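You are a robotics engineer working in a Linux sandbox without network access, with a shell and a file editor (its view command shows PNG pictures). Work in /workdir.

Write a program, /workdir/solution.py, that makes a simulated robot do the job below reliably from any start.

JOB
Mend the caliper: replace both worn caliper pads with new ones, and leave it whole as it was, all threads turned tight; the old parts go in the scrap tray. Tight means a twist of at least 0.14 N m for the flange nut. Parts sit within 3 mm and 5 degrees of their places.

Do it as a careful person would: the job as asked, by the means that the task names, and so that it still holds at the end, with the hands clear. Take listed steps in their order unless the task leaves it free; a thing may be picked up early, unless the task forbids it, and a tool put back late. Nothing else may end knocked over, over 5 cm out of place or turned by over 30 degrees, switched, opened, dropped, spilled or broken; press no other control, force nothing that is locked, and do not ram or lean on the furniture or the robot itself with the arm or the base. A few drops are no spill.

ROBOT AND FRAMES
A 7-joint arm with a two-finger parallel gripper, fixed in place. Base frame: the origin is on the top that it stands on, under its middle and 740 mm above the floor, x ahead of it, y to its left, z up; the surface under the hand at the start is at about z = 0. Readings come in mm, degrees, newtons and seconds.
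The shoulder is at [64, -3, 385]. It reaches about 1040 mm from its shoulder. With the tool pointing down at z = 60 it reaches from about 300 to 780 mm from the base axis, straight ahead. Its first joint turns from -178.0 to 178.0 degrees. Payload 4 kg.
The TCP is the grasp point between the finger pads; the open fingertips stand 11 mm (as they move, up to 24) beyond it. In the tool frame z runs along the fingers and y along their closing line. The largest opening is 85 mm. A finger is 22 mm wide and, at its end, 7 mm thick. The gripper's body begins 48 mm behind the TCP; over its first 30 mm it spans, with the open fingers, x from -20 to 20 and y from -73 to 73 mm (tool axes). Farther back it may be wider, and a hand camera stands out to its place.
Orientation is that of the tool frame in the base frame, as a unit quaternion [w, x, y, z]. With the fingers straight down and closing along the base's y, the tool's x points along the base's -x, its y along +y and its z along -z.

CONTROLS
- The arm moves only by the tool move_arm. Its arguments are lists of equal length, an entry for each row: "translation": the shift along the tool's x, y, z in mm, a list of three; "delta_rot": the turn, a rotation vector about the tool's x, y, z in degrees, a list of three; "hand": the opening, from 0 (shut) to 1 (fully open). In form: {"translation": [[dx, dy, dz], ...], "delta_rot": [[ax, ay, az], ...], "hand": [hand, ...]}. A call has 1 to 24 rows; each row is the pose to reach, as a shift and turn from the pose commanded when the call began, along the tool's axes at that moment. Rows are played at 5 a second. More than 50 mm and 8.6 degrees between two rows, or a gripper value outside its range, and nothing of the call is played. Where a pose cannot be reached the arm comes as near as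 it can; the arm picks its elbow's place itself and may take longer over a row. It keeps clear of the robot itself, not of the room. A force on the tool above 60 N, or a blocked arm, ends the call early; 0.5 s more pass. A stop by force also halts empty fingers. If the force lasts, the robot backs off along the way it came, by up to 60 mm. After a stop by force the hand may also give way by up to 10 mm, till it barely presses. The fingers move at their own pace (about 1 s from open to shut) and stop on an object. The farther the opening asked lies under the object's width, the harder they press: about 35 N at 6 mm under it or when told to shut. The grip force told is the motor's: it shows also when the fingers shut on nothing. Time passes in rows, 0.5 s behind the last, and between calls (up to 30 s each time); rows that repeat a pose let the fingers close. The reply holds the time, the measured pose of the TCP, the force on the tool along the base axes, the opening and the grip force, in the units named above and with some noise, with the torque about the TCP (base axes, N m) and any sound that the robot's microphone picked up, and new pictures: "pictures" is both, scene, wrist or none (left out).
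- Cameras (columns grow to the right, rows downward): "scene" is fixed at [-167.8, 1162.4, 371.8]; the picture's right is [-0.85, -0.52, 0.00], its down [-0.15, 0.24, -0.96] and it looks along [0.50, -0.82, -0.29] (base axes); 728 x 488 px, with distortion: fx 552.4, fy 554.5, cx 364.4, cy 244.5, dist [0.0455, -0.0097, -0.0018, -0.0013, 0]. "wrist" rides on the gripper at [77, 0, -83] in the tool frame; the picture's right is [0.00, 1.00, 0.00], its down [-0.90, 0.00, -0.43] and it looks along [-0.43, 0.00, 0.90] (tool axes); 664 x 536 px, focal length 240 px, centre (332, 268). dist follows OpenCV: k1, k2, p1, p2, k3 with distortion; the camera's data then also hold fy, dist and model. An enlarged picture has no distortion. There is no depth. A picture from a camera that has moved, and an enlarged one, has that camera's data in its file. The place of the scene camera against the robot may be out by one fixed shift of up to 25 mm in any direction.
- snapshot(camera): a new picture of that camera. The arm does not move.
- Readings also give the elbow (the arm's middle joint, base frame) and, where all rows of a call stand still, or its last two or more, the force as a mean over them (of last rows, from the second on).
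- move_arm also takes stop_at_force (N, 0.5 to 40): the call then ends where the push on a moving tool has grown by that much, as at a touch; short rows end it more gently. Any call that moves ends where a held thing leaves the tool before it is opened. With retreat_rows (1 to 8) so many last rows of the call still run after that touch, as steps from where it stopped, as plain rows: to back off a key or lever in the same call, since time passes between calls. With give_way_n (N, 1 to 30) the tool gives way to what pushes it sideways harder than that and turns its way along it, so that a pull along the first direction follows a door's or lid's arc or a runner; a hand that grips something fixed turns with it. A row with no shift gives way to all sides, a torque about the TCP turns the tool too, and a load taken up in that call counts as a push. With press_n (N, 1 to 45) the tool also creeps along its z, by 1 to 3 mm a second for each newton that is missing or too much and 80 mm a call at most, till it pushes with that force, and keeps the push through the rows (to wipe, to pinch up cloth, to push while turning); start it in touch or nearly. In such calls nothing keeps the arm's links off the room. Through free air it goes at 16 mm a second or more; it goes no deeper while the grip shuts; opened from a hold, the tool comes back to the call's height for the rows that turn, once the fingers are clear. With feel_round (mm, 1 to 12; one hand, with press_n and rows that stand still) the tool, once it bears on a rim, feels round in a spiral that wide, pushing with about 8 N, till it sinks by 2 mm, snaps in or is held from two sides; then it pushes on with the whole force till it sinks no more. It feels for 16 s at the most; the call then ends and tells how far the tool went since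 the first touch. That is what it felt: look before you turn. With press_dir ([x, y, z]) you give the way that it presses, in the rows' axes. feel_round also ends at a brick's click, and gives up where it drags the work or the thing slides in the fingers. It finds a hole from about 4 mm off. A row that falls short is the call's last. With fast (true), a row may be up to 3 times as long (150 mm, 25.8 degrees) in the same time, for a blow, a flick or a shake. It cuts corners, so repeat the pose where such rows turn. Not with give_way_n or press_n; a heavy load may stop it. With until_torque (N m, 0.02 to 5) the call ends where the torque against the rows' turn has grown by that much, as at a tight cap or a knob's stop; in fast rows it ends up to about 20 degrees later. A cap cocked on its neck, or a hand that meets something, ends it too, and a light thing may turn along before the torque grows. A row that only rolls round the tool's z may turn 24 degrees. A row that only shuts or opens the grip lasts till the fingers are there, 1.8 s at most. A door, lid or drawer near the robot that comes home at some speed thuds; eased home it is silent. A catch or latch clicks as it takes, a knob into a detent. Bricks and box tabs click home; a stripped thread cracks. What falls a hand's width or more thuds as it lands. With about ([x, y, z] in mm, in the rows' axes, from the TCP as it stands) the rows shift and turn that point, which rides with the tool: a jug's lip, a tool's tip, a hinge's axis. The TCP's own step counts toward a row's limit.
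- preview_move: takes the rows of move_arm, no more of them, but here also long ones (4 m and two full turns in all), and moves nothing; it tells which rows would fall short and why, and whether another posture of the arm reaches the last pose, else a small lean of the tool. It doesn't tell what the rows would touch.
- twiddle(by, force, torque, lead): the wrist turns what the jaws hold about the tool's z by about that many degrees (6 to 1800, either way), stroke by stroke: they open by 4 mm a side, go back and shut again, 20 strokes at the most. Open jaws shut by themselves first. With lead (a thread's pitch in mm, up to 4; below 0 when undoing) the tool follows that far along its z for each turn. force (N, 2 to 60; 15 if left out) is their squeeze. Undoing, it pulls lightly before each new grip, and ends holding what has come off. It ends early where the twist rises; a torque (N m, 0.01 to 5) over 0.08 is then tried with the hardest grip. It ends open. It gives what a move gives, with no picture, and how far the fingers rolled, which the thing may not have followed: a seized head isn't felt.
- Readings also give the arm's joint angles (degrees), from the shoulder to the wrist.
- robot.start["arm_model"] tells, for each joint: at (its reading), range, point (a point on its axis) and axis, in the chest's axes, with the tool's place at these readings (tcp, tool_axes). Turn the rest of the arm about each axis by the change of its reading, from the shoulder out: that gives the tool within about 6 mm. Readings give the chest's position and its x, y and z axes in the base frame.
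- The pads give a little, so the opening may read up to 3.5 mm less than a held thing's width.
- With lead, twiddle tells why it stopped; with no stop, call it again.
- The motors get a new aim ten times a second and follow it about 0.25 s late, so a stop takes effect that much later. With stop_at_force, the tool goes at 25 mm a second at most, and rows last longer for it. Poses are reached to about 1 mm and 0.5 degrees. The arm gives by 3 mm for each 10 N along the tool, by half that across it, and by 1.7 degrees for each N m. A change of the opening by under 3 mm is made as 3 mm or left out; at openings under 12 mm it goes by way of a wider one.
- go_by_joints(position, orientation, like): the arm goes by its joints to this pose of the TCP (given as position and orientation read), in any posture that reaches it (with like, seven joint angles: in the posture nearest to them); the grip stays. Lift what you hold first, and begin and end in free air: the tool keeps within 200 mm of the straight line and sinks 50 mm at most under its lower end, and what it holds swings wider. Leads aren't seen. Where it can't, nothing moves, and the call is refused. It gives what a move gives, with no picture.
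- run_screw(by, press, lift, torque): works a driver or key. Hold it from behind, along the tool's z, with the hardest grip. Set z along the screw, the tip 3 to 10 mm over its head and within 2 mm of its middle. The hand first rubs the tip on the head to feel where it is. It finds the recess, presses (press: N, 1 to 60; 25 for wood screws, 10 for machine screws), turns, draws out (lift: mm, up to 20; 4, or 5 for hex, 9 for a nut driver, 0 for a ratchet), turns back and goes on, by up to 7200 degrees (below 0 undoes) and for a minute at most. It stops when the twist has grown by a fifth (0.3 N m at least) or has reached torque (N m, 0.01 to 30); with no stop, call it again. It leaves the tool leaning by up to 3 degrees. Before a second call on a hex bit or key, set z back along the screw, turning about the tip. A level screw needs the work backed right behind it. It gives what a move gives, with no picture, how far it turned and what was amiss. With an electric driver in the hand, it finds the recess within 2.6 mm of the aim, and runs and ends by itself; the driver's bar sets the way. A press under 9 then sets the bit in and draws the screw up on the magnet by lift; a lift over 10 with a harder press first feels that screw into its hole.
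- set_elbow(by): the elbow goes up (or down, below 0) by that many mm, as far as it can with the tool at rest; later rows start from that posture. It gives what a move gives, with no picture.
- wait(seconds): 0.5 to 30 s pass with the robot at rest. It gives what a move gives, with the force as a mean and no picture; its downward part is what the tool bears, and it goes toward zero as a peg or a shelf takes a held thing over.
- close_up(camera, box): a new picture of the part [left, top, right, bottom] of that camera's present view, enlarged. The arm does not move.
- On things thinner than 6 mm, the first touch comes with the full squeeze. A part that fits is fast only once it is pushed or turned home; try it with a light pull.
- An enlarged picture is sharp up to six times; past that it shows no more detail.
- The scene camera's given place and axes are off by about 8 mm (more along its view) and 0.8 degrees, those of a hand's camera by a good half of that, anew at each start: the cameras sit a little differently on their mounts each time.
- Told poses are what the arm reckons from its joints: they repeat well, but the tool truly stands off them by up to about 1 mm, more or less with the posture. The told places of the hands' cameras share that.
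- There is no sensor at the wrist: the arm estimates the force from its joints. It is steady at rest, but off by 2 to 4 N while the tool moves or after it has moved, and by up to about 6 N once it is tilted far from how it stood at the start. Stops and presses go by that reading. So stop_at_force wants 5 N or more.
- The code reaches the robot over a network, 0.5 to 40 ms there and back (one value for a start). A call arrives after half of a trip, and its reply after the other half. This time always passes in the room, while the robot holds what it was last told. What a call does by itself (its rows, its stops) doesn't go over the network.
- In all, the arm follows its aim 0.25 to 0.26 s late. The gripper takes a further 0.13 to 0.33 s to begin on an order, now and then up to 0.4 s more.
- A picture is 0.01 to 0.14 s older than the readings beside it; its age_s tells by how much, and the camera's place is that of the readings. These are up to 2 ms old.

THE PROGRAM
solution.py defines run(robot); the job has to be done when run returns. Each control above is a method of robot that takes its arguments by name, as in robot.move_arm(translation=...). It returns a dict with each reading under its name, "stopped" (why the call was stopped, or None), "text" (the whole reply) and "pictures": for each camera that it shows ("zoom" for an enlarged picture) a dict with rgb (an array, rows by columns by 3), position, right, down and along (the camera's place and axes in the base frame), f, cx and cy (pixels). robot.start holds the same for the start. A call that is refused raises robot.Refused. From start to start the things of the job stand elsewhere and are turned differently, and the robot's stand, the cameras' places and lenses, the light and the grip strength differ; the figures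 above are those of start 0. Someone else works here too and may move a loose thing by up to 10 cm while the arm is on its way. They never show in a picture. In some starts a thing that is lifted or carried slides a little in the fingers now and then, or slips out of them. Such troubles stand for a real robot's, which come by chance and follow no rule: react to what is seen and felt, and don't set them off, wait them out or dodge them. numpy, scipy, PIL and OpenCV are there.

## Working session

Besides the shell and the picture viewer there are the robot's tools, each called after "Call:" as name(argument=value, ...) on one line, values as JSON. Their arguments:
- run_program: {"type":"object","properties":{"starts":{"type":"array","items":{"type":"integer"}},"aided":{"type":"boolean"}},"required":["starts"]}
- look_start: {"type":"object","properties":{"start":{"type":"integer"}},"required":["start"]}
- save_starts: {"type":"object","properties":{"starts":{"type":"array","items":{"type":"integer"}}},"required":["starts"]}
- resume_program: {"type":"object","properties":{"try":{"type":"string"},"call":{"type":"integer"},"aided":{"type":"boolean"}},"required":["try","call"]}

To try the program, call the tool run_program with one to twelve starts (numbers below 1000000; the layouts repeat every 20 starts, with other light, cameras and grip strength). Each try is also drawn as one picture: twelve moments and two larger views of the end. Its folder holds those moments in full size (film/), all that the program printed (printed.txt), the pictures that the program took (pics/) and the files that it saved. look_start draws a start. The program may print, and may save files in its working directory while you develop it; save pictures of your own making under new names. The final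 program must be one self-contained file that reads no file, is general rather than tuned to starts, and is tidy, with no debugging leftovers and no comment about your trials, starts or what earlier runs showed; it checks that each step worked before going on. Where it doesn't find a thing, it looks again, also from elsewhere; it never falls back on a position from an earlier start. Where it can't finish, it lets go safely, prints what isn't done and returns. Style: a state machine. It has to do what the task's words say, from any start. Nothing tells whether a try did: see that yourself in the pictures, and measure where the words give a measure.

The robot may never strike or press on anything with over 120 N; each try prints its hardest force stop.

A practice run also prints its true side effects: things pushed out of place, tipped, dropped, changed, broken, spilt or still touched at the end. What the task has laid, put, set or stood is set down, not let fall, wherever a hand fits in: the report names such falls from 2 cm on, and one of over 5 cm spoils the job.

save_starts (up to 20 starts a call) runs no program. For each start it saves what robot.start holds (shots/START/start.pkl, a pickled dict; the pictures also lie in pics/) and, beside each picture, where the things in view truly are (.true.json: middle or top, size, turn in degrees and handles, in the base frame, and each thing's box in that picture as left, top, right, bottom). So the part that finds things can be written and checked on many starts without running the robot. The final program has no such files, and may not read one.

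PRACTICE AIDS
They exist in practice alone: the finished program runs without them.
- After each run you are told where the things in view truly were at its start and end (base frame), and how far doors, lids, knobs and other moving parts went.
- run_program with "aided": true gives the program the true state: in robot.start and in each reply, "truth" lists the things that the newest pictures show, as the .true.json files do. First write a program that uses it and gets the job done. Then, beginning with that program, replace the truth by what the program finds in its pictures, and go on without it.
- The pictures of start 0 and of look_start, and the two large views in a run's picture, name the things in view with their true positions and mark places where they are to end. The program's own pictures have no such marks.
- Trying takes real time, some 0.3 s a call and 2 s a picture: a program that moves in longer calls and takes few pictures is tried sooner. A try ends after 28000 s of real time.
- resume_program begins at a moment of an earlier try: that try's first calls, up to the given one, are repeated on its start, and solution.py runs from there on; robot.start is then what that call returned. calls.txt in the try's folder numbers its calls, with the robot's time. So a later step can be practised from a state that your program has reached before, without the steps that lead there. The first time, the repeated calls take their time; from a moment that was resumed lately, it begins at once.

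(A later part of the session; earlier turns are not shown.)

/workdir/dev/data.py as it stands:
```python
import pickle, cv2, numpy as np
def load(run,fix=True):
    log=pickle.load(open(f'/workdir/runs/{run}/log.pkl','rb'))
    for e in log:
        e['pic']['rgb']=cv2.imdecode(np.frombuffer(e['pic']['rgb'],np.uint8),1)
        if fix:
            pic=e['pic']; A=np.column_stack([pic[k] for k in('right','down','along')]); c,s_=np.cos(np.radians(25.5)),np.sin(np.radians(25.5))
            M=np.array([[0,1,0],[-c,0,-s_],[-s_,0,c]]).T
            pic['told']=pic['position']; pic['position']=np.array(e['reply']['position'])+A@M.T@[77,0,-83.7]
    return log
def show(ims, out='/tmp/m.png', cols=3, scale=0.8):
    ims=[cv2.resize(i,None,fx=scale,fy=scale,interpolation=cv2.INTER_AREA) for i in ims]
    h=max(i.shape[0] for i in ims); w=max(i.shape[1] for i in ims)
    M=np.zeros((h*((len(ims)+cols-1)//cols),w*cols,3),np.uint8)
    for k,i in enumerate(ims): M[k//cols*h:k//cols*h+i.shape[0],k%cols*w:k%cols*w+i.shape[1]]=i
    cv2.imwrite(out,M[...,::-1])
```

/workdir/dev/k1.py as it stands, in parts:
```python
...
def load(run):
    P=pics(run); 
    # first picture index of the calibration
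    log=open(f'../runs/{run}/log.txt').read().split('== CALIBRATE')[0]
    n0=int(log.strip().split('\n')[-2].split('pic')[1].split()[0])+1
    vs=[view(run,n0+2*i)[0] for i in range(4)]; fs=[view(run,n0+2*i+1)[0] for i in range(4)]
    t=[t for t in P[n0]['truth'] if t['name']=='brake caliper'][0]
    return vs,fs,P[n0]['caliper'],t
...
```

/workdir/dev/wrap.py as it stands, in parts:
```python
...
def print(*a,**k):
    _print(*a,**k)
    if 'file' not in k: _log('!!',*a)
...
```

```bash
cd /workdir; sed -n 1,360p src/c_job.py
```

```text
# ------------------------------------------------------------------------------------------------------ the parts

class Grip(NamedTuple):
    place: np.ndarray  # of the hand, in the part's frame
    width: float
    opening: float  # of the fingers on their way to the part
    effort: float  # grips with less are tried first


def grip_at(tips, width, yaw, pitch=0.0, roll=0.0, play=13.0, effort=0.0):
    """A grip with the middle of the fingertips at a point of the part."""
    return Grip(pose(tips, yaw, pitch, roll) @ pose((0, 0, tip_depth(width))), width, width + play, effort)


class Seat(NamedTuple):
    place: np.ndarray
    slack: tuple = LEVEL  # how freely a part sits there
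    depth: float = 0.0  # how far it goes in or over something on its way there
    tilt: np.ndarray = np.eye(4)  # its pose from there when it is let go
    effort: float = 0.0  # seats with less are tried first

    @property
    def entry(self):
        return self.place @ self.tilt


def grounded(shape, place, floor):
    return raised(place, floor - apply(place, shape.corners)[:, 2].min())


def levelled(shape, place):
    """The pose of a shape turned about its middle till the steepest of its axes is vertical."""
    axis = max((way * axis for axis in place[:3, :3].T for way in (-1, 1)), key=itemgetter(2))
    turn = pose(apply(place, shape.middle))
    turn[:3, :3] = Rotation.align_vectors([(0, 0, 1)], [axis])[0].as_matrix()
    return turn @ pose(-turn[:3, 3]) @ place


def resting(shape, spot=(0, 0), yaw=0, pitch=0, floor=0):
    """The pose of a shape with its middle over a spot and its lowest corner on a floor."""
    return grounded(shape, pose((*spot, 0), yaw, pitch) @ pose(-shape.middle), floor)


def floor_seat(shape, spot, yaw=0, pitch=0, tilt=0, floor=0):
    """A seat on a floor, where a part is set down on one edge with a tilt and tips flat."""
    place = resting(shape, spot, yaw, pitch, floor)
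    entry = grounded(shape, place @ pose(pitch=tilt), floor)
    return Seat(place, tilt=inv(place) @ entry, effort=15 * (abs(tilt) + abs(pitch)))


# Seats, in the caliper's frame.
STUDS = [Seat(pose((0, s * STUD_Y, NUT_Z + THREAD_TRAVEL)), THREADED, 6) for s in (-1, 1)]
SLOTS = [Seat(pose((s * SLOT_X, 0, SLOT_Z), 90 + 90 * s), SEATED, 46) for s in (-1, 1)]
BRIDGE = Seat(pose((0, 0, RETAINER_Z)), SEATED, 23)
NUT_PARKS = [floor_seat(NUT, (112, y), yaw, pitch, tilt) for yaw, pitch, tilt in
             ((0, 0, 0), (0, 0, 45), (90, 0, 45), (90, 105, 0), (-90, 105, 0)) for y in (-100, -150, -200, -250)]
RETAINER_PARKS = [floor_seat(RETAINER, spot, tilt=tilt) for tilt in (0, 38, -38)
                  for spot in ((120, 21), (120, -270), (-88, 0))]
WORN_PARKS, NEW_PARKS = ([floor_seat(pad, (112, y), 90 * side, 90 * side, -tilt * side) for tilt in (0, 40)
                          for y in (-240, -280, -320) for side in (1, -1)] for pad in (WORN_PAD, NEW_PAD))
SET_DOWN_SPOTS = [(112, -280, 0), (112, -180, 0), (120, 20, 0), (-190, 60, 0)]
# These are in the tray's frame, turned so that x points toward the caliper.
TRAY_SEATS = [floor_seat(WORN_PAD, (x, 0), 90 - 90 * side, 90 * side, -tilt * side, TRAY_FLOOR)
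              for tilt in (21, 36, 51) for x in (-38, 34) for side in (1, -1)]


class Kind(NamedTuple):
    name: str
    shape: Shape
    period: int  # the turn about z that leaves it as it was
    lookalikes: tuple  # turns about z that change its looks only a little
    fallen: float  # the pitch at which it lies after a fall
    seats: list
    parks: list
    grips: list
    reach: float = 4  # how far its edges are sought from where they should be
    held_slack: tuple = GRIPPED


NUT_GRIPS = [grip_at((0, 0, 2.6), NUT_FLATS, yaw) for yaw in range(30, 360, 60)]
FLANGE_GRIPS = [grip_at(apply(pose((0, 0, 0.8), yaw, pitch), (0, 0, -3)), NUT_FLANGE, yaw, pitch, play=9, effort=300)
                for yaw in range(0, 360, 60) for pitch in (68, -68, 105, -105, 142, -142)]
BAR_GRIPS = [grip_at((0, 29 * side, 1.5), RETAINER_WIDTH, -90 * side) for side in (1, -1)]
BAR_GRIPS += [grip_at((0, y, height), RETAINER_WIDTH, yaw, play=play, effort=effort + 4 * abs(y))
              for y in (0, -29, 29, -44, 44) for yaw in (-90, 90)
              for height, play, effort in ((1.5, 13, 400), (3.5, 7, 700))]
BAR_GRIPS += [grip_at((4 * side, y, 4), RETAINER_THICKNESS, yaw, roll=side * yaw, play=play, effort=effort + 4 * abs(y))
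              for y in (0, -29, 29) for yaw in (-90, 90) for side in (1, -1) for play, effort in ((14, 900), (9, 1200))]
FACE_GRIPS = [grip_at((0, 0, 48.7), PAD_THICKNESS, yaw) for yaw in (-90, 90)]
EDGE_GRIPS = [grip_at((depth * side, 0, height), TAB_WIDTH, 90 - 90 * side, -42, effort=effort) for side in (1, -1)
              for depth, height, effort in ((8.2, 54.9, 200), (3.8, 54.9, 500), (-5.6, 53.5, 800))]
BODY_GRIPS = [grip_at((depth * side, y * end, 22), PAD_HEIGHT, yaw, roll=-side * yaw, play=play, effort=effort)
              for side in (1, -1) for end in (1, -1) for yaw in (-90, 90)
              for depth, y, play, effort in ((3, 29, 10, 500), (1, 29, 6, 700), (2, 48, 9, 1000))]
NUTS = Kind('flange nut', NUT, 60, (0, 20, 40), 0, STUDS, NUT_PARKS, NUT_GRIPS + FLANGE_GRIPS, 2, PINCHED)
RETAINERS = Kind('pad retainer', RETAINER, 180, (0,), 0, [BRIDGE], RETAINER_PARKS, BAR_GRIPS, 8)
WORN_PADS = Kind('worn pad', WORN_PAD, 360, (0, 180), 90, SLOTS, WORN_PARKS, EDGE_GRIPS + BODY_GRIPS)
NEW_PADS = Kind('new pad', NEW_PAD, 360, (0, 180), 90, SLOTS, NEW_PARKS, FACE_GRIPS + EDGE_GRIPS + BODY_GRIPS)
TRAYS = Kind('scrap tray', TRAY, 180, (0, 90), 0, [], [], [], 8)


class Thread(Enum):
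    JAMMED = auto()
    FREE = auto()
    CAUGHT = auto()
    SNUG = auto()
    TIGHT = auto()


class Part:
    """A loose thing, with where it was last seen and how freely it sits there."""

    def __init__(self, kind):
        self.kind, self.shape, self.place, self.slack = kind, kind.shape, None, LEVEL
        self.thread = Thread.CAUGHT  # for a nut on a stud
        self.failures = []  # the yaws of the hand at which the fingers failed to get hold of it

    @property
    def corners(self):
        return apply(self.place, self.shape.corners)

    @property
    def middle(self):
        return apply(self.place, self.shape.middle)


# -------------------------------------------------------------------------------------------------------- the job

SURE, CERTAIN = 0.3, 0.45  # agreements of a fit
HOVER = 55.0  # the height from which a part is measured before it is gripped
PRISED = 1.3  # how far a seated nut has to force the jaws apart
MOST_STEPS, MOST_TROUBLES = 100, 25


class State(Enum):
    FIND_CALIPER = auto()
    CALIBRATE = auto()
    SURVEY = auto()
    CHOOSE = auto()
    UNDO_NUT = auto()
    PARK = auto()
    SCRAP = auto()
    INSTALL = auto()
    RUN_DOWN_NUT = auto()
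    SEAT_NUT = auto()
    TIGHTEN_NUT = auto()
    INSPECT = auto()
    SET_DOWN = auto()
    RECOVER = auto()
    GIVE_UP = auto()
    DONE = auto()


class Job:
    """The state machine. Each state is the method of its name, which returns the next state or raises Trouble."""

    def __init__(self, robot):
        self.arm = Arm(robot)
        self.eye = Eye(self.arm)
        self.caliper, self.calibrated = None, False
        self.tray, self.retainer, self.stands = Part(TRAYS), Part(RETAINERS), []
        self.nuts, self.worn, self.new = ([Part(kind), Part(kind)] for kind in (NUTS, WORN_PADS, NEW_PADS))
        self.part = None  # the one being worked on
        self.grip = self.in_hand = None  # how it is held, and its pose in the hand's frame
        self.steps = self.troubles = 0

    def run(self):
        state = State.FIND_CALIPER
        while state is not State.DONE:
            try:
                state = getattr(self, state.name.lower())()
            except Trouble as trouble:
                print(f'{state.name}: {trouble}')
                self.troubles += 1
                if self.troubles >= MOST_TROUBLES:
                    state = State.GIVE_UP
                else:
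                    state = State.SET_DOWN if self.grip and isinstance(trouble, NoWay) else State.RECOVER

    # What is where

    @property
    def board(self):
        return self.caliper[2, 3]

    def others(self, part):
        """The other parts whose places are known."""
        parts = (self.tray, self.retainer, *self.nuts, *self.worn, *self.new)
        return [other for other in parts if other is not part and other.place is not None]

    def things(self, without=None):
        """The shapes and poses of everything that is known."""
        return [(CALIPER, self.caliper)] + self.stands + [(part.shape, part.place) for part in self.others(without)]

    def held(self, part):
        return part is self.part and self.grip is not None

    def seated(self, part, seat):
        """Whether a part is in a seat of the caliper. A nut is at any height on its stud."""
        offset = inv(self.caliper @ seat.place) @ part.place
        aside, height, turn = norm(offset[:2, 3]), offset[2, 3], wrap(yaw_of(offset), part.kind.period)
        if part.kind is NUTS:
            home = aside < 5 and -THREAD_TRAVEL - 3 < height < 5
        else:
            home = aside < 4 and abs(height) < 2.5 and abs(turn) < 5
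        return home and lean(offset) < 6 and not self.held(part)

    def fitted(self, part):
        return any(self.seated(part, seat) for seat in part.kind.seats)

    def free_seats(self, part):
        return [seat for seat in part.kind.seats if not any(self.seated(other, seat) for other in self.others(part))]

    def on_caliper(self, part):
        return self.held(part) or (np.abs(apply(inv(self.caliper), part.middle)[:2]) < (60, 100)).all()

    def scrapped(self, pad):
        return not self.held(pad) and (np.abs(apply(inv(self.tray.place), pad.corners)) < (88, 93, 45)).all()

    def room(self, points, part):
        """By how much some points keep clear of everything but one part."""
        things = self.things(part) + [(BOARD, self.caliper), (LEAFLET, self.caliper)]
        return min(shape.distance(apply(inv(place), points)).min() for shape, place in things)

    def vacant(self, part, place):
        """Whether a part could have a pose, with nothing else there."""
        twins = [other for other in self.others(part) if other.kind is part.kind and apart(place, other.place) < 12]
        return not twins and self.room(apply(place, part.shape.skin), part) > -6

    def landed(self, part, place):
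        """A pose of a part, brought down on the tray's floor, the board or the bench."""
        middle, floor = apply(place, part.shape.middle), self.board
        if BOARD.distance(apply(inv(self.caliper), [middle]) * (1, 1, 0)) > 0.1:
            floor -= BOARD_TOP
        elif self.tray in self.others(part) and (np.abs(apply(inv(self.tray.place), middle)[:2]) < 85).all():
            floor += TRAY_FLOOR
        return grounded(part.shape, place, floor)

    def thread_left(self, nut):
        """How far a nut on a stud stands above the retainer."""
        return apply(inv(self.caliper), nut.place[:3, 3])[2] - NUT_Z

    # Looking

    def measure(self, part, guess, slack, anew=False):
        """Fits a part to an enlarged view, near a guess or from a rough one: the agreement, its pose and the slack."""
        view = self.eye.look(apply(guess, part.shape.corners))
        if slack is THREADED:
            caliper = self.caliper_in(view)
            stud = min((caliper @ seat.place for seat in STUDS), key=lambda place: apart(place, guess))
            guess = pose((*stud[:2, 3], guess[2, 3]), yaw_of(guess))
        guesses = [guess @ pose(yaw=turn) for turn in (part.kind.lookalikes if anew or part.kind is NUTS else (0,))]
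        if slack is LEVEL:
            guesses = [self.landed(part, guess) for guess in guesses]
        reach = 8 if anew and slack in (LEVEL, LOOSE) else part.kind.reach
        return *best_fit(part.shape, guesses, [view], slack, reach, self.things(part)), slack

    def caliper_in(self, view):
        """The caliper as seen from the present posture of the arm, which is what counts for a close fit."""
        return fit(CALIPER, self.caliper, [view], CLAMPED, 4, self.things()[1:])

    def sight(self, part):
        """Measures a part near where it was, and tells whether it is there."""
        if part.place is None:
            return False
        score, place, slack = self.measure(part, part.place, part.slack)
        if score > SURE:
            part.place, part.slack = place, slack
        return score > SURE

    def search(self, part):
        """Measures a part at the likely places in view: upright, in its free seats, fallen, and on the caliper."""
        view, kind, others = self.eye.whole(), part.kind, self.things(part)

        def possible(place):
            return self.vacant(part, place) and view.shows(apply(place, kind.shape.skin), others).mean() > 0.3

        def by_outline(pitch, floor, slack):
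            postures = [resting(kind.shape, (0, 0), yaw, pitch, floor) for yaw in range(0, kind.period, 4)]
            for place in islice(filter(possible, likely_places(view, kind.shape, postures, self.caliper)), 3):
                yield self.measure(part, place, slack, anew=True)

        yield from by_outline(0, 0, LEVEL)
        if part.place is not None:
            for seat in self.free_seats(part):
                yield self.measure(part, self.caliper @ seat.place, seat.slack, anew=True)
            for floor in (0, RETAINER_Z):
                yield from by_outline(kind.fallen, floor, LOOSE)

    def sightings(self, part):
        """Searches from above where a part was, and then from above the whole board."""
        near = [] if part.place is None else [lookout(part.middle, 240, *how) for how in ((20, 120), (110,), (-70,))]
        board = [lookout(apply(self.caliper, (0, y, 0)), height, wrist)
                 for y, height, wrist in ((0, 380, 110), (-200, 300, 20), (180, 300, 20), (0, 300, -70))]
        for hand in filter(self.arm.reaches, near + board):
            self.travel(hand, FULL_OPENING)
            if part.place is not None:
                yield self.measure(part, part.place, part.slack)
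            yield from self.search(part)

    def locate(self, part):
        """Finds a part where it was, or else goes on looking till it is certain or there is nowhere left to look."""
        if self.sight(part):
            return
        best = (SURE, None, None)
        for sighting in self.sightings(part):
            best = max(best, sighting, key=itemgetter(0))
            if best[0] > CERTAIN:
                break
        if best[1] is None:
            raise Trouble(f'the {part.kind.name} is nowhere to be seen')
        astray = part.place is not None and part is not self.tray
        _, part.place, part.slack = best
        if astray and not self.fitted(part):
            self.study(part)

    def study(self, part):
        """Finds from three sides how a part lies, leans or perches, and tells whether it is near where it was."""
        spot, others, views = np.array([*part.middle[:2], 55]), self.things(part), []
        within_reach = spot * np.clip(norm(spot), 330, 690) / norm(spot)
        for wrist in (-110, 10, 130):
            self.travel(lookout(within_reach, 220, wrist, -20), FULL_OPENING)
            views.append(self.eye.look([spot], 110))
        guesses = [part.place, self.landed(part, part.place)]
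        guesses += likely_poses(views, part.shape, spot, others + [(BOARD, self.caliper), (LEAFLET, self.caliper)])[:24]
        score, place = best_fit(part.shape, guesses, views, LOOSE, min(2 * part.kind.reach, 8), others)
        if score < SURE or not self.vacant(part, place):
            return False
        part.place, lying = place, self.landed(part, levelled(part.shape, place))
        part.slack = part.kind.seats[0].slack if self.fitted(part) else SEATED
        if part.shape.travel(place, lying) < 2:
            part.place, part.slack = lying, LEVEL
        return True

    def measure_held(self):
        """Measures how the part sits in the fingers, where it may have slid."""
        part, hand = self.part, self.arm.hand
        if not self.arm.holds(self.grip.width):
            raise Trouble(f'the {part.kind.name} has left the fingers')
        view = self.eye.look(apply(hand @ self.in_hand, part.shape.corners))
        pivot, best = view.hand @ pose((0, 0, -15)), (SURE, view.hand @ self.in_hand)
        for droop in (0, 20, -20, 40, -40):
            swung = pivot @ pose(pitch=droop) @ inv(pivot) @ view.hand @ self.in_hand
            guesses = [raised(swung, -drop) for drop in (0, 5, 10)]
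            best = max(best, best_fit(part.shape, guesses, [view], part.kind.held_slack, min(part.kind.reach, 4),
                                      self.things(part), pivot), key=itemgetter(0))
            if best[0] > CERTAIN or part.kind is NUTS:
                break
        part.place, self.in_hand = best[1], inv(view.hand) @ best[1]

    # Moving parts

    def travel(self, hand, opening=None):
        """Moves the hand over everything. The fingers go to the opening only if they are empty."""
        if self.grip:
            self.arm.travel(hand, [apply(self.in_hand, self.part.shape.corners)])
            self.part.place = self.arm.hand @ self.in_hand
        else:
```

```bash
cd /workdir; sed -n 360,720p src/c_job.py
```

```text
        else:
            self.arm.travel(hand, opening=opening)

    def hand_fits(self, hand, grip, part):
        points = apply(hand, np.vstack([hand_shape(grip.opening).skin, CAMERA_HOUSING.skin]))
        within_range = lean(hand) < 55 and abs(wrist_angle(hand)) < 168 and self.arm.reaches(hand)
        return within_range and self.room(points, part) > -0.5

    def plan(self, part, seats):
        """The easiest grip that suits both where the part is and one of the seats, and that seat."""
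        options = []
        for grip in [self.grip._replace(place=inv(self.in_hand))] if self.grip else part.kind.grips:
            for rank, seat in enumerate(seats):
                for turn in range(0, 360, part.kind.period):
                    turned = seat._replace(place=seat.place @ pose(yaw=turn))
                    hands = [turned.entry @ grip.place] + ([] if self.grip else [part.place @ grip.place])
                    failures = sum(abs(wrap(yaw_of(hands[-1]) - yaw, 180)) < 20 for yaw in part.failures)
                    effort = grip.effort + seat.effort + 50 * rank + 150 * failures + sum(map(strain, hands))
                    options.append((effort, grip, turned, hands))
        for _, grip, seat, hands in sorted(options, key=itemgetter(0)):
            if all(self.hand_fits(hand, grip, part) for hand in hands):
                return grip, seat
        raise NoWay(f'there is no way to take the {part.kind.name} where it is to go')

    def take(self, part, seats):
        """Picks a part up so that it can go to one of the seats."""
        for _ in range(3):
            grip, before = self.plan(part, seats)[0], part.place
            self.travel(raised(part.place @ grip.place, HOVER), grip.opening)
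            self.locate(part)
            if apart(part.place, before) < 10 and apart(self.arm.hand, raised(before @ grip.place, HOVER)) < 5:
                break
        else:
            raise Trouble(f'the {part.kind.name} is seen at a different place each time')
        grip = self.plan(part, seats)[0]
        self.arm.go(raised(part.place @ grip.place, HOVER - 10), opening=grip.opening)
        reached = self.arm.lower(part.place @ grip.place) < 2.5
        if reached:
            self.arm.set_fingers(0)
        if not self.arm.holds(grip.width):
            part.failures.append(yaw_of(self.arm.hand))
            raise Trouble(f"the fingers {'missed' if reached else 'met something above'} the {part.kind.name}")
        self.in_hand = inv(grip.place)
        if part.slack is THREADED:
            self.arm.screw(-20)  # the closing fingers may have turned the nut back into its thread
        if not self.arm.pull(50 if part.slack is SEATED else 14):
            raise Trouble(f'the {part.kind.name} is stuck')
        self.grip = grip

    def put(self, part, seats):
        """Sets the held part down in one of the seats, feeling round a little if it doesn't go in."""
        seat = self.plan(part, seats)[1]
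        for shift in ((0, 0), (0, 0), (0, 0), (1.2, 0), (-1.2, 0), (0, 1.2), (0, -1.2)):
            self.travel(raised(seat.entry @ inv(self.in_hand), seat.depth + 30))
            self.measure_held()
            target = seat.entry @ pose((*shift, 0)) @ inv(self.in_hand)
            if not self.hand_fits(target, self.grip, part):
                seat = self.plan(part, seats)[1]
                continue
            if seat.depth:
                view = self.eye.look(apply(self.caliper, CALIPER.corners), 0)
                target = self.caliper_in(view) @ inv(self.caliper) @ target
            if self.arm.lower(target, seat.depth, beyond=8) < 3:
                break
            self.arm.go(raised(self.arm.hand, seat.depth + 10), step=5)
        else:
            raise NoWay(f'the {part.kind.name} does not go down into its place')
        part.place, part.slack = seat.place, seat.slack
        self.let_go()
        self.locate(part)

    def lay_aside(self):
        """Lowers the held part as it hangs on a free spot, and lets it go."""
        taken = np.array([other.middle for other in self.others(self.part)])
        spot = max(apply(self.caliper, SET_DOWN_SPOTS), key=lambda spot: min(*norm(taken - spot, axis=1), 80))
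        self.travel(lookout(spot, 170, 0, 0))
        self.arm.lower(raised(self.arm.hand, self.board - self.part.corners[:, 2].min()), beyond=BOARD_TOP + 5)
        self.part.place, self.part.slack = self.arm.hand @ self.in_hand, LEVEL
        self.let_go()

    def let_go(self):
        self.arm.set_fingers(self.grip.opening)
        self.grip = None
        self.arm.go(raised(self.arm.hand, 20), step=10)
        self.arm.go(raised(self.arm.hand, HOVER - 20))

    def move(self, seats, frame):
        """Brings the part that is being worked on to one of some seats, which are given in a frame."""
        part, seats = self.part, [seat._replace(place=frame @ seat.place) for seat in seats]
        seats = [seat for seat in seats if seat.depth or self.room(apply(seat.place, part.shape.skin), part) > -0.5]
        if not self.grip:
            self.take(part, seats)
        self.put(part, seats)

    # Turning nuts

    def close_in_on_nut(self, wrist):
        """Puts the open fingers round the nut on its stud, with the wrist near an angle."""
        nut = self.part

        def hand():
            hands = [nut.place @ grip.place for grip in NUT_GRIPS]
            return min(hands, key=lambda option: abs(wrist_angle(option) - wrist))

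        self.travel(raised(hand(), 40), NUT_GRIPS[0].opening)
        self.measure_nut()
        if self.arm.lower(hand()) > 2.5:
            raise Trouble('the fingers met something above the flange nut')

    def measure_nut(self):
        nut = self.part
        if not self.sight(nut) or not self.fitted(nut):
            raise Trouble('the flange nut is not on its stud')

    def turn_nut(self, way, strokes):
        """Gives the nut some strokes, and tells how far it is seen to have gone."""
        nut = self.part
        before = self.thread_left(nut)
        for _ in range(strokes):
            self.arm.stroke(way, NUT_GRIPS[0].opening)
        self.arm.go(raised(self.arm.hand, 40))
        nut.place = raised(nut.place, np.clip(before - way * strokes * STROKE / 360 * THREAD_PITCH,
                                              0, THREAD_TRAVEL) - before)
        self.measure_nut()
        return way * (before - self.thread_left(nut))

    def turn_till_prised(self, step, dwell=0.0):
        """Screws the nut down in steps, and tells whether it came to resist so much that it prised the jaws apart."""
        self.close_in_on_nut(120)
        self.arm.set_fingers(0)
        if not self.arm.holds(NUT_FLATS):
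            raise Trouble('the fingers missed the flange nut')
        gaps = [self.arm.gap]
        while len(gaps) <= min(240 / step, 20) and gaps[-1] < min(gaps) + PRISED:
            self.arm.screw(step, dwell * (self.arm.reading['gripper_force'] < 30))
            gaps.append(self.arm.gap)
        self.arm.set_fingers(NUT_GRIPS[0].opening)
        self.turn_nut(1, 0)
        return gaps[-1] >= min(gaps) + PRISED

    # The states

    def find_caliper(self):
        """Looks round, well clear of the wall and of the robot's post, till several views agree on the caliper."""
        self.arm.round_post()
        for direction in (np.clip(bearing(self.arm.hand), 35, 60), 60, 10, -30):
            spot = apply(pose(yaw=direction), (450, 0, 0))
            sightings = [self.sight_caliper(lookout(spot, 390, wrist, 0)) for wrist in (135, 45, -45, -135)]
            support = [sum(score for score, other in sightings if apart(place, other) < 35) for _, place in sightings]
            if max(support) > 0.42:
                score, self.caliper = self.sight_caliper(lookout(sightings[np.argmax(support)][1][:3, 3], 300, -135))
                if score > 0.15:
                    return State.CALIBRATE
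        raise Trouble('the caliper is nowhere to be seen')

    def sight_caliper(self, hand):
        """The caliper's likeliest pose as seen from a pose of the hand, after how well it fits."""
        self.arm.travel(hand)
        guess = likeliest_caliper(self.eye.whole())
        view = self.eye.look(apply(guess, CALIPER.corners), 40)
        return best_fit(CALIPER, [guess], [view], LEVEL, 16, [(RETAINER, raised(guess, RETAINER_Z))])

    def calibrate(self):
        """Looks at the caliper from four sides and at the fingers, to learn how the camera really sits."""
        views, finger_views = [], []
        for wrist, height, opening in ((-135, 230, 85), (-45, 200, 50), (45, 230, 30), (135, 200, 30)):
            self.arm.travel(lookout(self.caliper[:3, 3], height, wrist), opening=opening)
            views.append(self.eye.look(apply(self.caliper, CALIPER.corners)))
            finger_views.append(self.eye.look(apply(self.arm.hand, prism(oblong(-11, 11, -opening / 2, opening / 2),
                                                                         -25, 15)), 18))
        correction, self.caliper = calibrate(views, finger_views, self.caliper)
        retainer = [(RETAINER, raised(self.caliper, RETAINER_Z))]
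        if min(agreement(CALIPER, self.caliper, [view], retainer) for view in views) < 0.2:
            raise Trouble('the views of the caliper do not agree')
        self.eye.mount, self.calibrated = self.eye.mount @ correction, True
        self.eye.balance(views[1], CALIPER, self.caliper, retainer)
        return State.SURVEY

    def survey(self):
        """Finds the tray and the new pads; the other parts are where the caliper holds them."""
        self.locate(self.tray)
        if apply(inv(self.caliper), self.tray.middle)[1] < 0:
            self.caliper = self.caliper @ pose(yaw=180)
        for pad in self.new:
            self.locate(pad)
        for part, seat in zip((self.retainer, *self.nuts, *self.worn), (BRIDGE, *STUDS, *SLOTS)):
            part.place, part.slack = self.caliper @ seat.place, seat.slack
        for nut in self.nuts:
            nut.place = raised(nut.place, -THREAD_TRAVEL)
        self.stands = [(STAND, pad.place) for pad in self.new]
        return State.CHOOSE

    def open_steps(self):
        """The steps that are still to do, in their order, each with its part."""
        pads_due = [pad for pad in self.new if not self.fitted(pad)]
        pads_due.sort(key=lambda pad: (not self.on_caliper(pad), lean(pad.place) > 20))
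        retainer_due = pads_due or not self.fitted(self.retainer)
        steps = []
        for nut in filter(self.on_caliper, self.nuts):
            if retainer_due or nut.thread in (Thread.JAMMED, Thread.FREE):
                threaded = self.fitted(nut) and nut.thread is not Thread.FREE
                steps.append((State.UNDO_NUT if threaded else State.PARK, nut))
        if pads_due and self.on_caliper(self.retainer):
            steps.append((State.PARK, self.retainer))
        steps += [(State.SCRAP, pad) for pad in self.worn if not self.scrapped(pad)]
        steps += [(State.INSTALL, pad) for pad in pads_due]
        if retainer_due:
            steps.append((State.INSTALL, self.retainer))
        for nut in self.nuts:
            if retainer_due or not self.fitted(nut):
                steps.append((State.INSTALL, nut))
            elif nut.thread is Thread.SNUG:
                steps.append((State.TIGHTEN_NUT, nut))
            elif nut.thread is not Thread.TIGHT:
                steps.append((State.RUN_DOWN_NUT if self.thread_left(nut) > 3 else State.SEAT_NUT, nut))
        return steps

    def choose(self):
        """Picks the next step; what is in the hand is dealt with first."""
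        steps = [step for step in self.open_steps() if not self.grip or self.held(step[1])]
        state, self.part = steps[0] if steps else (State.INSPECT, None)
        self.steps += 1
        return state if self.steps < MOST_STEPS else State.GIVE_UP

    def undo_nut(self):
        self.close_in_on_nut(-120)
        way_left = THREAD_TRAVEL - self.thread_left(self.part)
        self.turn_nut(-1, max(int(way_left / THREAD_PITCH * 360 / STROKE), 0) + 3)
        if self.thread_left(self.part) < THREAD_TRAVEL - 1.5:
            raise Trouble('the flange nut has not come up its thread')
        self.part.thread = Thread.FREE
        return State.CHOOSE

    def park(self):
        """Sets a part down on the board. A nut that proves to be stuck is undone further."""
        self.part.thread = Thread.CAUGHT
        self.move(self.part.kind.parks, self.caliper)
        return State.CHOOSE

    def scrap(self):
        """Lays a worn pad in the tray, nearly flat, with the hand leaning toward the caliper."""
        self.travel(lookout(self.tray.middle, 240, 20, 130))
        for part in [self.tray] + [pad for pad in self.worn if not self.on_caliper(pad)]:
            self.locate(part)
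        if self.scrapped(self.part):
            return State.CHOOSE
        toward = np.degrees(np.arctan2(*(self.caliper[:3, 3] - self.tray.middle)[1::-1]))
        frame = pose(self.tray.place[:3, 3], toward + wrap(yaw_of(self.tray.place) - toward, 90))
        try:
            self.move(TRAY_SEATS, frame)
        except NoWay:
            return State.PARK
        if not self.scrapped(self.part):
            raise Trouble('the worn pad is not in the tray')
        return State.CHOOSE

    def install(self):
        """Puts a new pad, the retainer or a nut in its seat. One that lies awkwardly is first parked."""
        try:
            self.move(self.free_seats(self.part), self.caliper)
        except NoWay:
            return State.PARK
        if not self.fitted(self.part):
            raise Trouble(f'the {self.part.kind.name} is not in its seat')
        return State.CHOOSE

    def run_down_nut(self):
        """Screws the nut down to just above the retainer, with an early look at whether the thread has caught."""
        self.close_in_on_nut(120)
        left = self.thread_left(self.part)
        strokes = 3 if left > THREAD_TRAVEL - 1.5 else max(int((left - 1) / THREAD_PITCH * 360 / STROKE), 1)
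        if self.turn_nut(1, strokes) < 0.3 * strokes:
            self.part.thread = Thread.JAMMED
            raise Trouble('the flange nut does not go down its thread')
        return State.CHOOSE

    def seat_nut(self):
        if self.turn_till_prised(20):
            if self.thread_left(self.part) > 2.5:
                self.part.thread = Thread.JAMMED
                raise Trouble('the flange nut binds above the retainer')
            self.part.thread = Thread.SNUG
        return State.CHOOSE

    def tighten_nut(self):
        """Prising the jaws apart takes 0.2 N m or more, and a weak grip is given time to draw the nut up further."""
        self.part.thread = Thread.TIGHT if self.turn_till_prised(3, dwell=10) else Thread.CAUGHT
        return State.CHOOSE

    def inspect(self):
        """Looks everything over once more and leaves the hand clear."""
        self.travel(lookout(self.tray.middle, 240, 20, 130), FULL_OPENING)
        for part in (self.tray, *self.worn):
            self.locate(part)
        self.travel(lookout(self.caliper[:3, 3], 220, 20, 10))
        for part in (self.retainer, *self.new, *self.nuts):
            self.locate(part)
        if self.open_steps():
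            raise Trouble('not everything is as it should be')
        self.travel(raised(self.arm.hand, 100))
        return State.DONE

    def set_down(self):
        """Gets a part that is held badly out of the hand, so that it can be taken anew."""
        self.lay_aside()
        return State.RECOVER

    def recover(self):
        """Gets the hand clear, or the arm into an easier posture, and finds out what has become of the part."""
        if self.grip and not self.arm.holds(self.grip.width):
            self.grip, self.part.place, self.part.slack = None, self.arm.hand @ self.in_hand, LEVEL
        if not self.grip:
            self.arm.set_fingers(min(max(self.arm.gap + 12, 20), FULL_OPENING))
        load = apply(self.in_hand, self.part.shape.corners) if self.grip else [(0, 0, -25)]
        if apply(self.arm.hand, load)[:, 2].min() < TRAVEL_LEVEL - 10:
            self.arm.go(raised(self.arm.hand, HOVER), step=10)
        else:
            with suppress(Trouble):
                self.arm.raise_elbow()
                self.arm.swing(self.arm.hand)
        if not self.calibrated:
            return State.FIND_CALIPER
        if self.retainer.place is None:
            return State.SURVEY
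        if self.part and not self.grip:
            on_stud = self.part.slack is THREADED and self.sight(self.part)
            if not on_stud and not self.study(self.part):
                self.locate(self.part)
        return State.CHOOSE

    def give_up(self):
        """Sets down what is held, gets the hand clear and tells what isn't done."""
        try:
            if self.grip and self.arm.holds(self.grip.width):
                self.lay_aside()
            self.arm.set_fingers(min(self.arm.gap + 15, FULL_OPENING))
            self.grip = None
            self.arm.go(raised(self.arm.hand, np.clip(220 - self.arm.hand[2, 3], 0, 120)), step=15)
        except Trouble as trouble:
            print(f'The hand may not be clear: {trouble}')
        if self.retainer.place is None:
            print('Not done: the whole job')
        else:
            steps = [f"{state.name.lower().replace('_', ' ')} ({part.kind.name})" for state, part in self.open_steps()]
            print('Not done:', ', '.join(steps) or 'the last inspection')
        return State.DONE


def run(robot):
    Job(robot).run()
```

```bash
cd /workdir; cat dev/wrap.py; echo ------; cat dev/x11.py; echo ------; cat dev/x10.py; echo ------; cat dev/t18.py; echo -----; cat sm.sh lg.sh; ls runs | tail -30
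```

```text
# ---- dev logging
import pickle, traceback, time
_LOG=open('log.txt','w'); _PICS=[]
import warnings; warnings.simplefilter('ignore',UserWarning)
np.set_printoptions(legacy='1.25',suppress=True,linewidth=200,precision=1)
def _six(M): return np.r_[M[:3,3],Rotation.from_matrix(M[:3,:3]).as_euler('ZYX',degrees=True)].round(1)
_J=[None]
def _log(*a): print(f"{_J[0].arm.reading['clock']:.0f}",*a,file=_LOG,flush=True)
def _rel(M): return _six(inv(_J[0].caliper)@M) if _J[0].caliper is not None else _six(M)
def _wrap(cls,name,after=None,before=None):
    f=getattr(cls,name)
    def g(self,*a,**k):
        if before: before(self,*a,**k)
        r=f(self,*a,**k)
        if after: after(self,r,*a,**k)
        return r
    setattr(cls,name,g)
for _s in State:
    if _s not in (State.DONE,State.CHOOSE): _wrap(Job,_s.name.lower(),before=lambda self,_n=_s.name:_log('==',_n))
_bf=best_fit
_T=[[]]
_TN={id(CALIPER):'brake caliper',id(NUT):'flange nut',id(RETAINER):'pad retainer',id(NEW_PAD):'new caliper pad',id(WORN_PAD):'worn caliper pad',id(TRAY):'scrap tray'}
def _truth(shape,p):
    m=apply(p,shape.middle); t=[t for t in _T[0] if t['name']==_TN[id(shape)]]
    if not t: return ''
    t=min(t,key=lambda t:norm(t['centre']-m)); d=m-t['centre']
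    return f"err {d.round(1)} tilt {t['tilt']}"+(' <<<<' if norm(d)>2.5 else '')
class _Proxy:
    def __init__(s,r): s.r=r
    def __getattr__(s,n):
        f=getattr(s.r,n)
        if n not in('close_up','snapshot'): return f
        def g(**k):
            z=f(**k); _T[0]=z.get('truth',[]); return z
        return g
_N={id(STAND):'stand',id(CALIPER):'caliper',id(NUT):'nut',id(RETAINER):'ret',id(NEW_PAD):'new',id(WORN_PAD):'worn',id(TRAY):'tray'}
def best_fit(shape,guesses,views,slack,reach,others=(),pivot=None):
    s,p=_bf(shape,guesses,views,slack,reach,others,pivot)
    _log('  fit',_N[id(shape)],'pic',views[0].n,f'{s:.2f}',*(('in hand',_six(inv(views[0].hand)@p)) if pivot is not None else (_rel(p),)),_truth(shape,p))
    _PICS[views[0].n].setdefault('fits',[]).append((_N[id(shape)],p,s,[(_N[id(a)],b) for a,b in others],guesses,slack))
    return s,p
def _view(self,v,picture):
    v.n=len(_PICS); _PICS.append(dict(clock=self.arm.reading['clock'],jpg=cv2.imencode('.png',picture['rgb'])[1].tobytes(),f=picture['f'],cx=picture['cx'],cy=picture['cy'],camera=v.camera,hand=v.hand,gap=v.gap,white=self.white,caliper=_J[0].caliper,truth=_T[0]))
_wrap(Eye,'view',_view)
_wrap(Arm,'lower',lambda self,r,*a,**k:_log('  lower short',round(r,1),'lateral',(self.hand[:2,3]-a[0][:2,3]).round(1),'hand',_rel(self.hand),'F',self.reading['wrist_force'],'q',np.round(self.reading['joint angles']).astype(int)))
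_wrap(Arm,'set_fingers',lambda self,r,o:_log('  fingers',o,self.gap,self.reading['gripper_force']))
_G=[]
_wrap(Arm,'screw',lambda self,r,*o:_G.append(self.gap))
_wrap(Job,'turn_till_prised',lambda self,r,*o,**k:(_log('  gaps',*_G),_G.clear()))
_wrap(Arm,'_play',lambda self,r,*a,**k:[_log('  SOUND',l) for l in self.reading['text'].split('\n') if 'sound' in l or 'heard' in l])
_wrap(Arm,'swing',lambda self,r,t:_log('  swung',np.round(self.reading['joint angles']).astype(int),_six(self.hand)[:4].round()),before=lambda self,t:_log('  swing from',np.round(self.reading['joint angles']).astype(int),np.round(self.reading['elbow']).astype(int)))
_re=Arm.raise_elbow
def _re2(self):
    q=self.reading['joint angles']; h=self.hand; _re(self)
    if q!=self.reading['joint angles']: _log('  elbow',np.round(q).astype(int),np.round(self.reading['joint angles']).astype(int),round(apart(h,self.hand),1))
Arm.raise_elbow=_re2
_go=Arm.go
def _go2(self,*w,**k):
    try: return _go(self,*w,**k)
    except Trouble:
        _log('  go failed: at',_six(self.hand),'aim',[_six(x) for x in w],self.reading['joint angles'],self.reading['text'][:200].replace('\n',' ')); raise
Arm.go=_go2
_wrap(Job,'study',lambda self,r,p:_log('  STUDY',r,_rel(p.place),'LEVEL' if p.slack is LEVEL else 'other',_truth(p.shape,p.place)))
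_wrap(Job,'plan',lambda self,r,p,s:_log('  plan','HELD' if self.grip else '',_six(r[0].place@pose((0,0,-tip_depth(r[0].width)))),r[0].opening,'seat',_rel(r[1].place)[:2],round(lean(r[1].tilt))))
_wrap(Job,'caliper_in',lambda self,r,v:_log('  caliper',_rel(r)[:4]))
_wrap(Job,'calibrate',lambda self,r:_log('  mount',_six(self.eye.mount),'caliper',_six(self.caliper),'white',self.eye.white.round(2).tolist()))
_print=print
def print(*a,**k):
    _print(*a,**k)
    if 'file' not in k: _log('!!',*a)
def run(robot):
    job=Job(_Proxy(robot)); _J[0]=job
    try:
        #HOOK
        job.run()
    except Exception: _print(traceback.format_exc()[-200:]); _log(traceback.format_exc())
    _print('clock',job.arm.reading['clock'])
    pickle.dump(_PICS,open('pics.pkl','wb'))
------
_pull=Arm.pull; _lower=Arm.lower; _seen=set(); _P=0.4; _rng=[None]
def _chance(key):
    if _rng[0] is None: _rng[0]=np.random.default_rng(int(abs(_J[0].caliper[0,3])*1e4))
    if key in _seen: return False
    _seen.add(key); return _rng[0].random()<_P
def _release(self,what,h):
    rng=_rng[0]; d=rng.uniform(-1.5,1.5,2); a=rng.uniform(-2,2)
    t=pose((*d,0))@self.hand; t[:3,:3]=pose(yaw=a)[:3,:3]@t[:3,:3]; self.go(t,stop_at_force=10)
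    with suppress(Trouble): self.set_fingers(self.gap+6)
    with suppress(Trouble): self.set_fingers(0)
    raise Trouble(f'INJECTED {what} {_J[0].part.kind.name} {h:.0f}')
def _drop(self,height):
    part=_J[0].part
    if not _chance((id(part),'take',part.slack is LEVEL)): return _pull(self,height)
    h=_rng[0].uniform(30,58) if part.kind is WORN_PADS else _rng[0].uniform(10,45); _pull(self,h)
    _release(self,'take',h)
def _drop2(self,target,depth=0.0,beyond=0.0):
    job=_J[0]
    if beyond!=8 or not _chance((id(job.part),'put',depth>0)): return _lower(self,target,depth,beyond)
    h=depth+_rng[0].uniform(5,30); self.go(raised(target,h))
    _release(self,'put',h)
Arm.pull=_drop; Arm.lower=_drop2
MOST_TROUBLES=22
def _stop(self):
    if all(map(self.fitted,self.nuts+self.new)) and not self.grip and all(self.thread_left(n)<7.8 for n in self.nuts): _print('REACHED'); return State.DONE
    return _choose(self)
_choose=Job.choose; Job.choose=_stop
_last=[None,0]
def print(*a,**k):
    if 'file' in k: return _print(*a,**k)
    _log('!!',*a); _last[1]=_last[1]+1 if a==_last[0] else 0; _last[0]=a
    if _last[1]<2 and 'INJECTED' not in a[0]: _print(*a,**k)
    if _last[1]>=3: _J[0].troubles=99
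------
_pull=Arm.pull; _seen=set()
def _drop(self,height):
    job=_J[0]; part=job.part
    rng=np.random.default_rng(int(abs(self.reading['clock'])*10))
    if id(part) in _seen or part.kind is NUTS or part is job.worn[0]: return _pull(self,height)
    _seen.add(id(part))
    h=rng.uniform(18,35) if part.kind is NEW_PADS else rng.uniform(48,58) if part.kind is WORN_PADS else rng.uniform(24,36); _pull(self,h)
    d=rng.uniform(-8,8,2); a=rng.uniform(-12,12)
    t=pose((*d,0))@self.hand; t[:3,:3]=pose(yaw=a)[:3,:3]@t[:3,:3]; self.go(t)
    self.set_fingers(self.gap+8); self.set_fingers(0)
    raise Trouble(f'INJECTED drop of {part.kind.name} from {h:.0f} {d.round()} {a:.0f}')
Arm.pull=_drop
def _stop(self):
    if all(map(self.fitted,self.new)) and not self.grip or self.troubles>9: return State.DONE
    return _choose(self)
_choose=Job.choose; Job.choose=_stop
------
"""planner on the saved scenes"""
import sys,time
from pv import *
scenes=pickle.load(open('scenes.pkl','rb'))
class R: start=pickle.load(open('/workdir/shots/0/start.pkl','rb'))
def job_of(sc):
    j=Job.__new__(Job); j.arm=Arm(R); j.caliper=sc['caliper']; j.grip=None
    j.tray,j.retainer=Part(TRAYS),Part(RETAINERS); j.nuts,j.worn,j.new=([Part(k),Part(k)] for k in (NUTS,WORN_PADS,NEW_PADS))
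    pool={'tray':[j.tray],'ret':[j.retainer],'nut':list(j.nuts),'worn':list(j.worn),'new':list(j.new)}
    j.stands=[(STAND,b) for a,b in sc['others'] if a=='stand']
    for a,b in sc['others']:
        if a in pool: pool[a].pop(0).place=b
    j.part=pool[sc['kind']][0]; j.part.place=sc['place']; return j
def attempt(j,seats,frame):
    part=j.part; seats=[s._replace(place=frame@s.place) for s in seats]
    seats=[s for s in seats if s.depth or j.room(apply(s.place,part.shape.skin),part)>-.5]
    t=time.time()
    try: g,s=j.plan(part,seats)
    except NoWay:
        best=max(((j.room(apply(part.place@g.place,hand_shape(g.opening).skin),part),i) for i,g in enumerate(part.kind.grips) if lean(part.place@g.place)<55),default=None)
        return f'NOWAY best room {best and (round(best[0],1),best[1])} {time.time()-t:.0f}s'
    return f'grip {six(g.place@pose((0,0,-tip_depth(g.width))))} w{g.width} o{g.opening} lean {lean(part.place@g.place):.0f}>{lean(s.entry@g.place):.0f} tilt {lean(s.tilt):.0f} {time.time()-t:.0f}s'
if __name__=='__main__':
  for key,sc in scenes.items():
    if len(sys.argv)>1 and not key[0].startswith(sys.argv[1]): continue
    j=job_of(sc); k=sc['kind']; print(key,k,six(inv(j.caliper)@sc['place']))
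    if k=='worn':
        toward=np.degrees(np.arctan2(*(j.caliper[:3,3]-j.tray.middle)[1::-1]))
        print('    tray',attempt(j,TRAY_SEATS,pose(j.tray.place[:3,3],toward+wrap(yaw_of(j.tray.place)-toward,90))))
    if k=='new': print('    seat',attempt(j,j.free_seats(j.part),j.caliper))
    print('    park',attempt(j,j.part.kind.parks,j.caliper))
-----
#!/bin/bash
# sm.sh runprefix : troubles, big errors, final nut turns
for d in /workdir/runs/$1_*; do r=$(basename $d); echo "$r F=$(grep -m1 'fingers 0' $d/log.txt | awk '{print $NF}') nuts $(grep 'fit nut' $d/log.txt | tail -2 | sed -E 's/.*pic [0-9]+ [0-9.]+ \[//; s/\].*//' | awk '{printf "z%.1f past%.0f ", $3, (720-$4)%60}') minscore $(grep -E 'fit (nut|ret|new|worn|tray)' $d/log.txt | grep -v '<<<<' | awk '{print $6,$3}' | sort -n | head -1)"; /workdir/lg.sh $r | grep -E '!!|SOUND|Traceback' | cut -c1-130 | head -8; /workdir/lg.sh $r | grep '<<<<' | grep -v 'fit caliper' | awk '$6>0.3' | cut -c1-110 | head -4; done
#!/bin/bash
sed -E 's/ +/ /g; s/\[ /[/g; s/ \]/]/g; s/\. / /g; s/\.\]/]/g; s/-0([] ])/0\1/g' /workdir/runs/$1/log.txt | cut -c1-170
050_start133
051_start128
051_start133
052_start128
052_start133
053_start140
053_start141
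053_start143
053_start144
053_start148
053_start153
054_start140
054_start141
054_start144
054_start145
054_start146
054_start148
054_start149
054_start150
054_start153
054_start157
055_start160
055_start161
055_start163
055_start164
055_start167
055_start168
055_start171
055_start173
056_start160
```

```bash
cd /workdir; ls runs/056_start160; ./lg.sh 056_start160 | tail -20; cat dev/pv.py | head -40; python3 - <<'E'
import pickle
s=pickle.load(open('/workdir/dev/scenes.pkl','rb'))
for k,v in s.items(): print(k,v['kind'])
E
```

```text
calls.txt
film
film.png
log.txt
pics
printed.txt
solution.py
z_a.png
z_b.png
z_c.png
z_d0.png
z_d1.png
z_d2.png
"""pv.py run:pic ... -> /tmp/m.png with the logged fits"""
import sys,pickle,importlib
from prog import *
from data import show
np.set_printoptions(legacy='1.25',suppress=True,linewidth=200,precision=2)
SH={'stand':STAND,'caliper':CALIPER,'nut':NUT,'ret':RETAINER,'new':NEW_PAD,'worn':WORN_PAD,'tray':TRAY}
_C={}
def six(M): return np.r_[M[:3,3],Rotation.from_matrix(M[:3,:3]).as_euler('ZYX',degrees=True)].round(1)
def pics(run):
    if run not in _C:
        if len(_C)>3: _C.clear()
        _C[run]=pickle.load(open(f'/workdir/runs/{run}/pics.pkl','rb'))
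    return _C[run]
def view(run,n):
    e=pics(run)[n]; pic=dict(e,rgb=cv2.imdecode(np.frombuffer(e['jpg'],np.uint8),1))
    return View(pic,e['camera'],e['white'],e['hand'],e['gap']),e
def draw(view,items,others=(),gamma=.8):
    im=np.uint8(255*(np.clip(view.image,0,255)/255)**gamma).copy()
    for sh,pl in items:
        t=Trace(view,sh,pl,1,others)
        if len(t.points):
            for q,o in zip(view.project(t.points),t.outline): cv2.circle(im,tuple(np.int32(q*16)),16,(255,0,0) if o else (0,255,255),-1,cv2.LINE_AA,4)
    return im
if __name__=='__main__':
    ims=[]
    for a in sys.argv[1:]:
        run,ns=a.split(':')
        for n in ns.split(','):
            v,e=view(run,int(n)); f=e.get('fits',[])
            im=draw(v,[(SH[x[0]],x[1]) for x in f],[(SH[a],b) for a,b in f[0][3]] if f else ())
            cv2.putText(im,f'{run} {n}',(5,20),0,.7,(255,255,255),2); ims.append(im)
    show(ims,cols=min(4,len(ims)),scale=.62 if len(ims)>2 else .9)
('054_start140', 35) ret
('054_start141', 35) ret
('054_start144', 35) ret
('054_start145', 40) ret
('054_start146', 35) ret
('054_start148', 35) ret
('054_start149', 40) ret
('054_start150', 35) ret
('054_start153', 35) ret
('054_start153', 47) ret
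('054_start153', 60) worn
('054_start153', 69) worn
('054_start153', 85) worn
('054_start157', 35) ret
('054_start157', 48) worn
('054_start157', 57) new
('054_start157', 65) new
```

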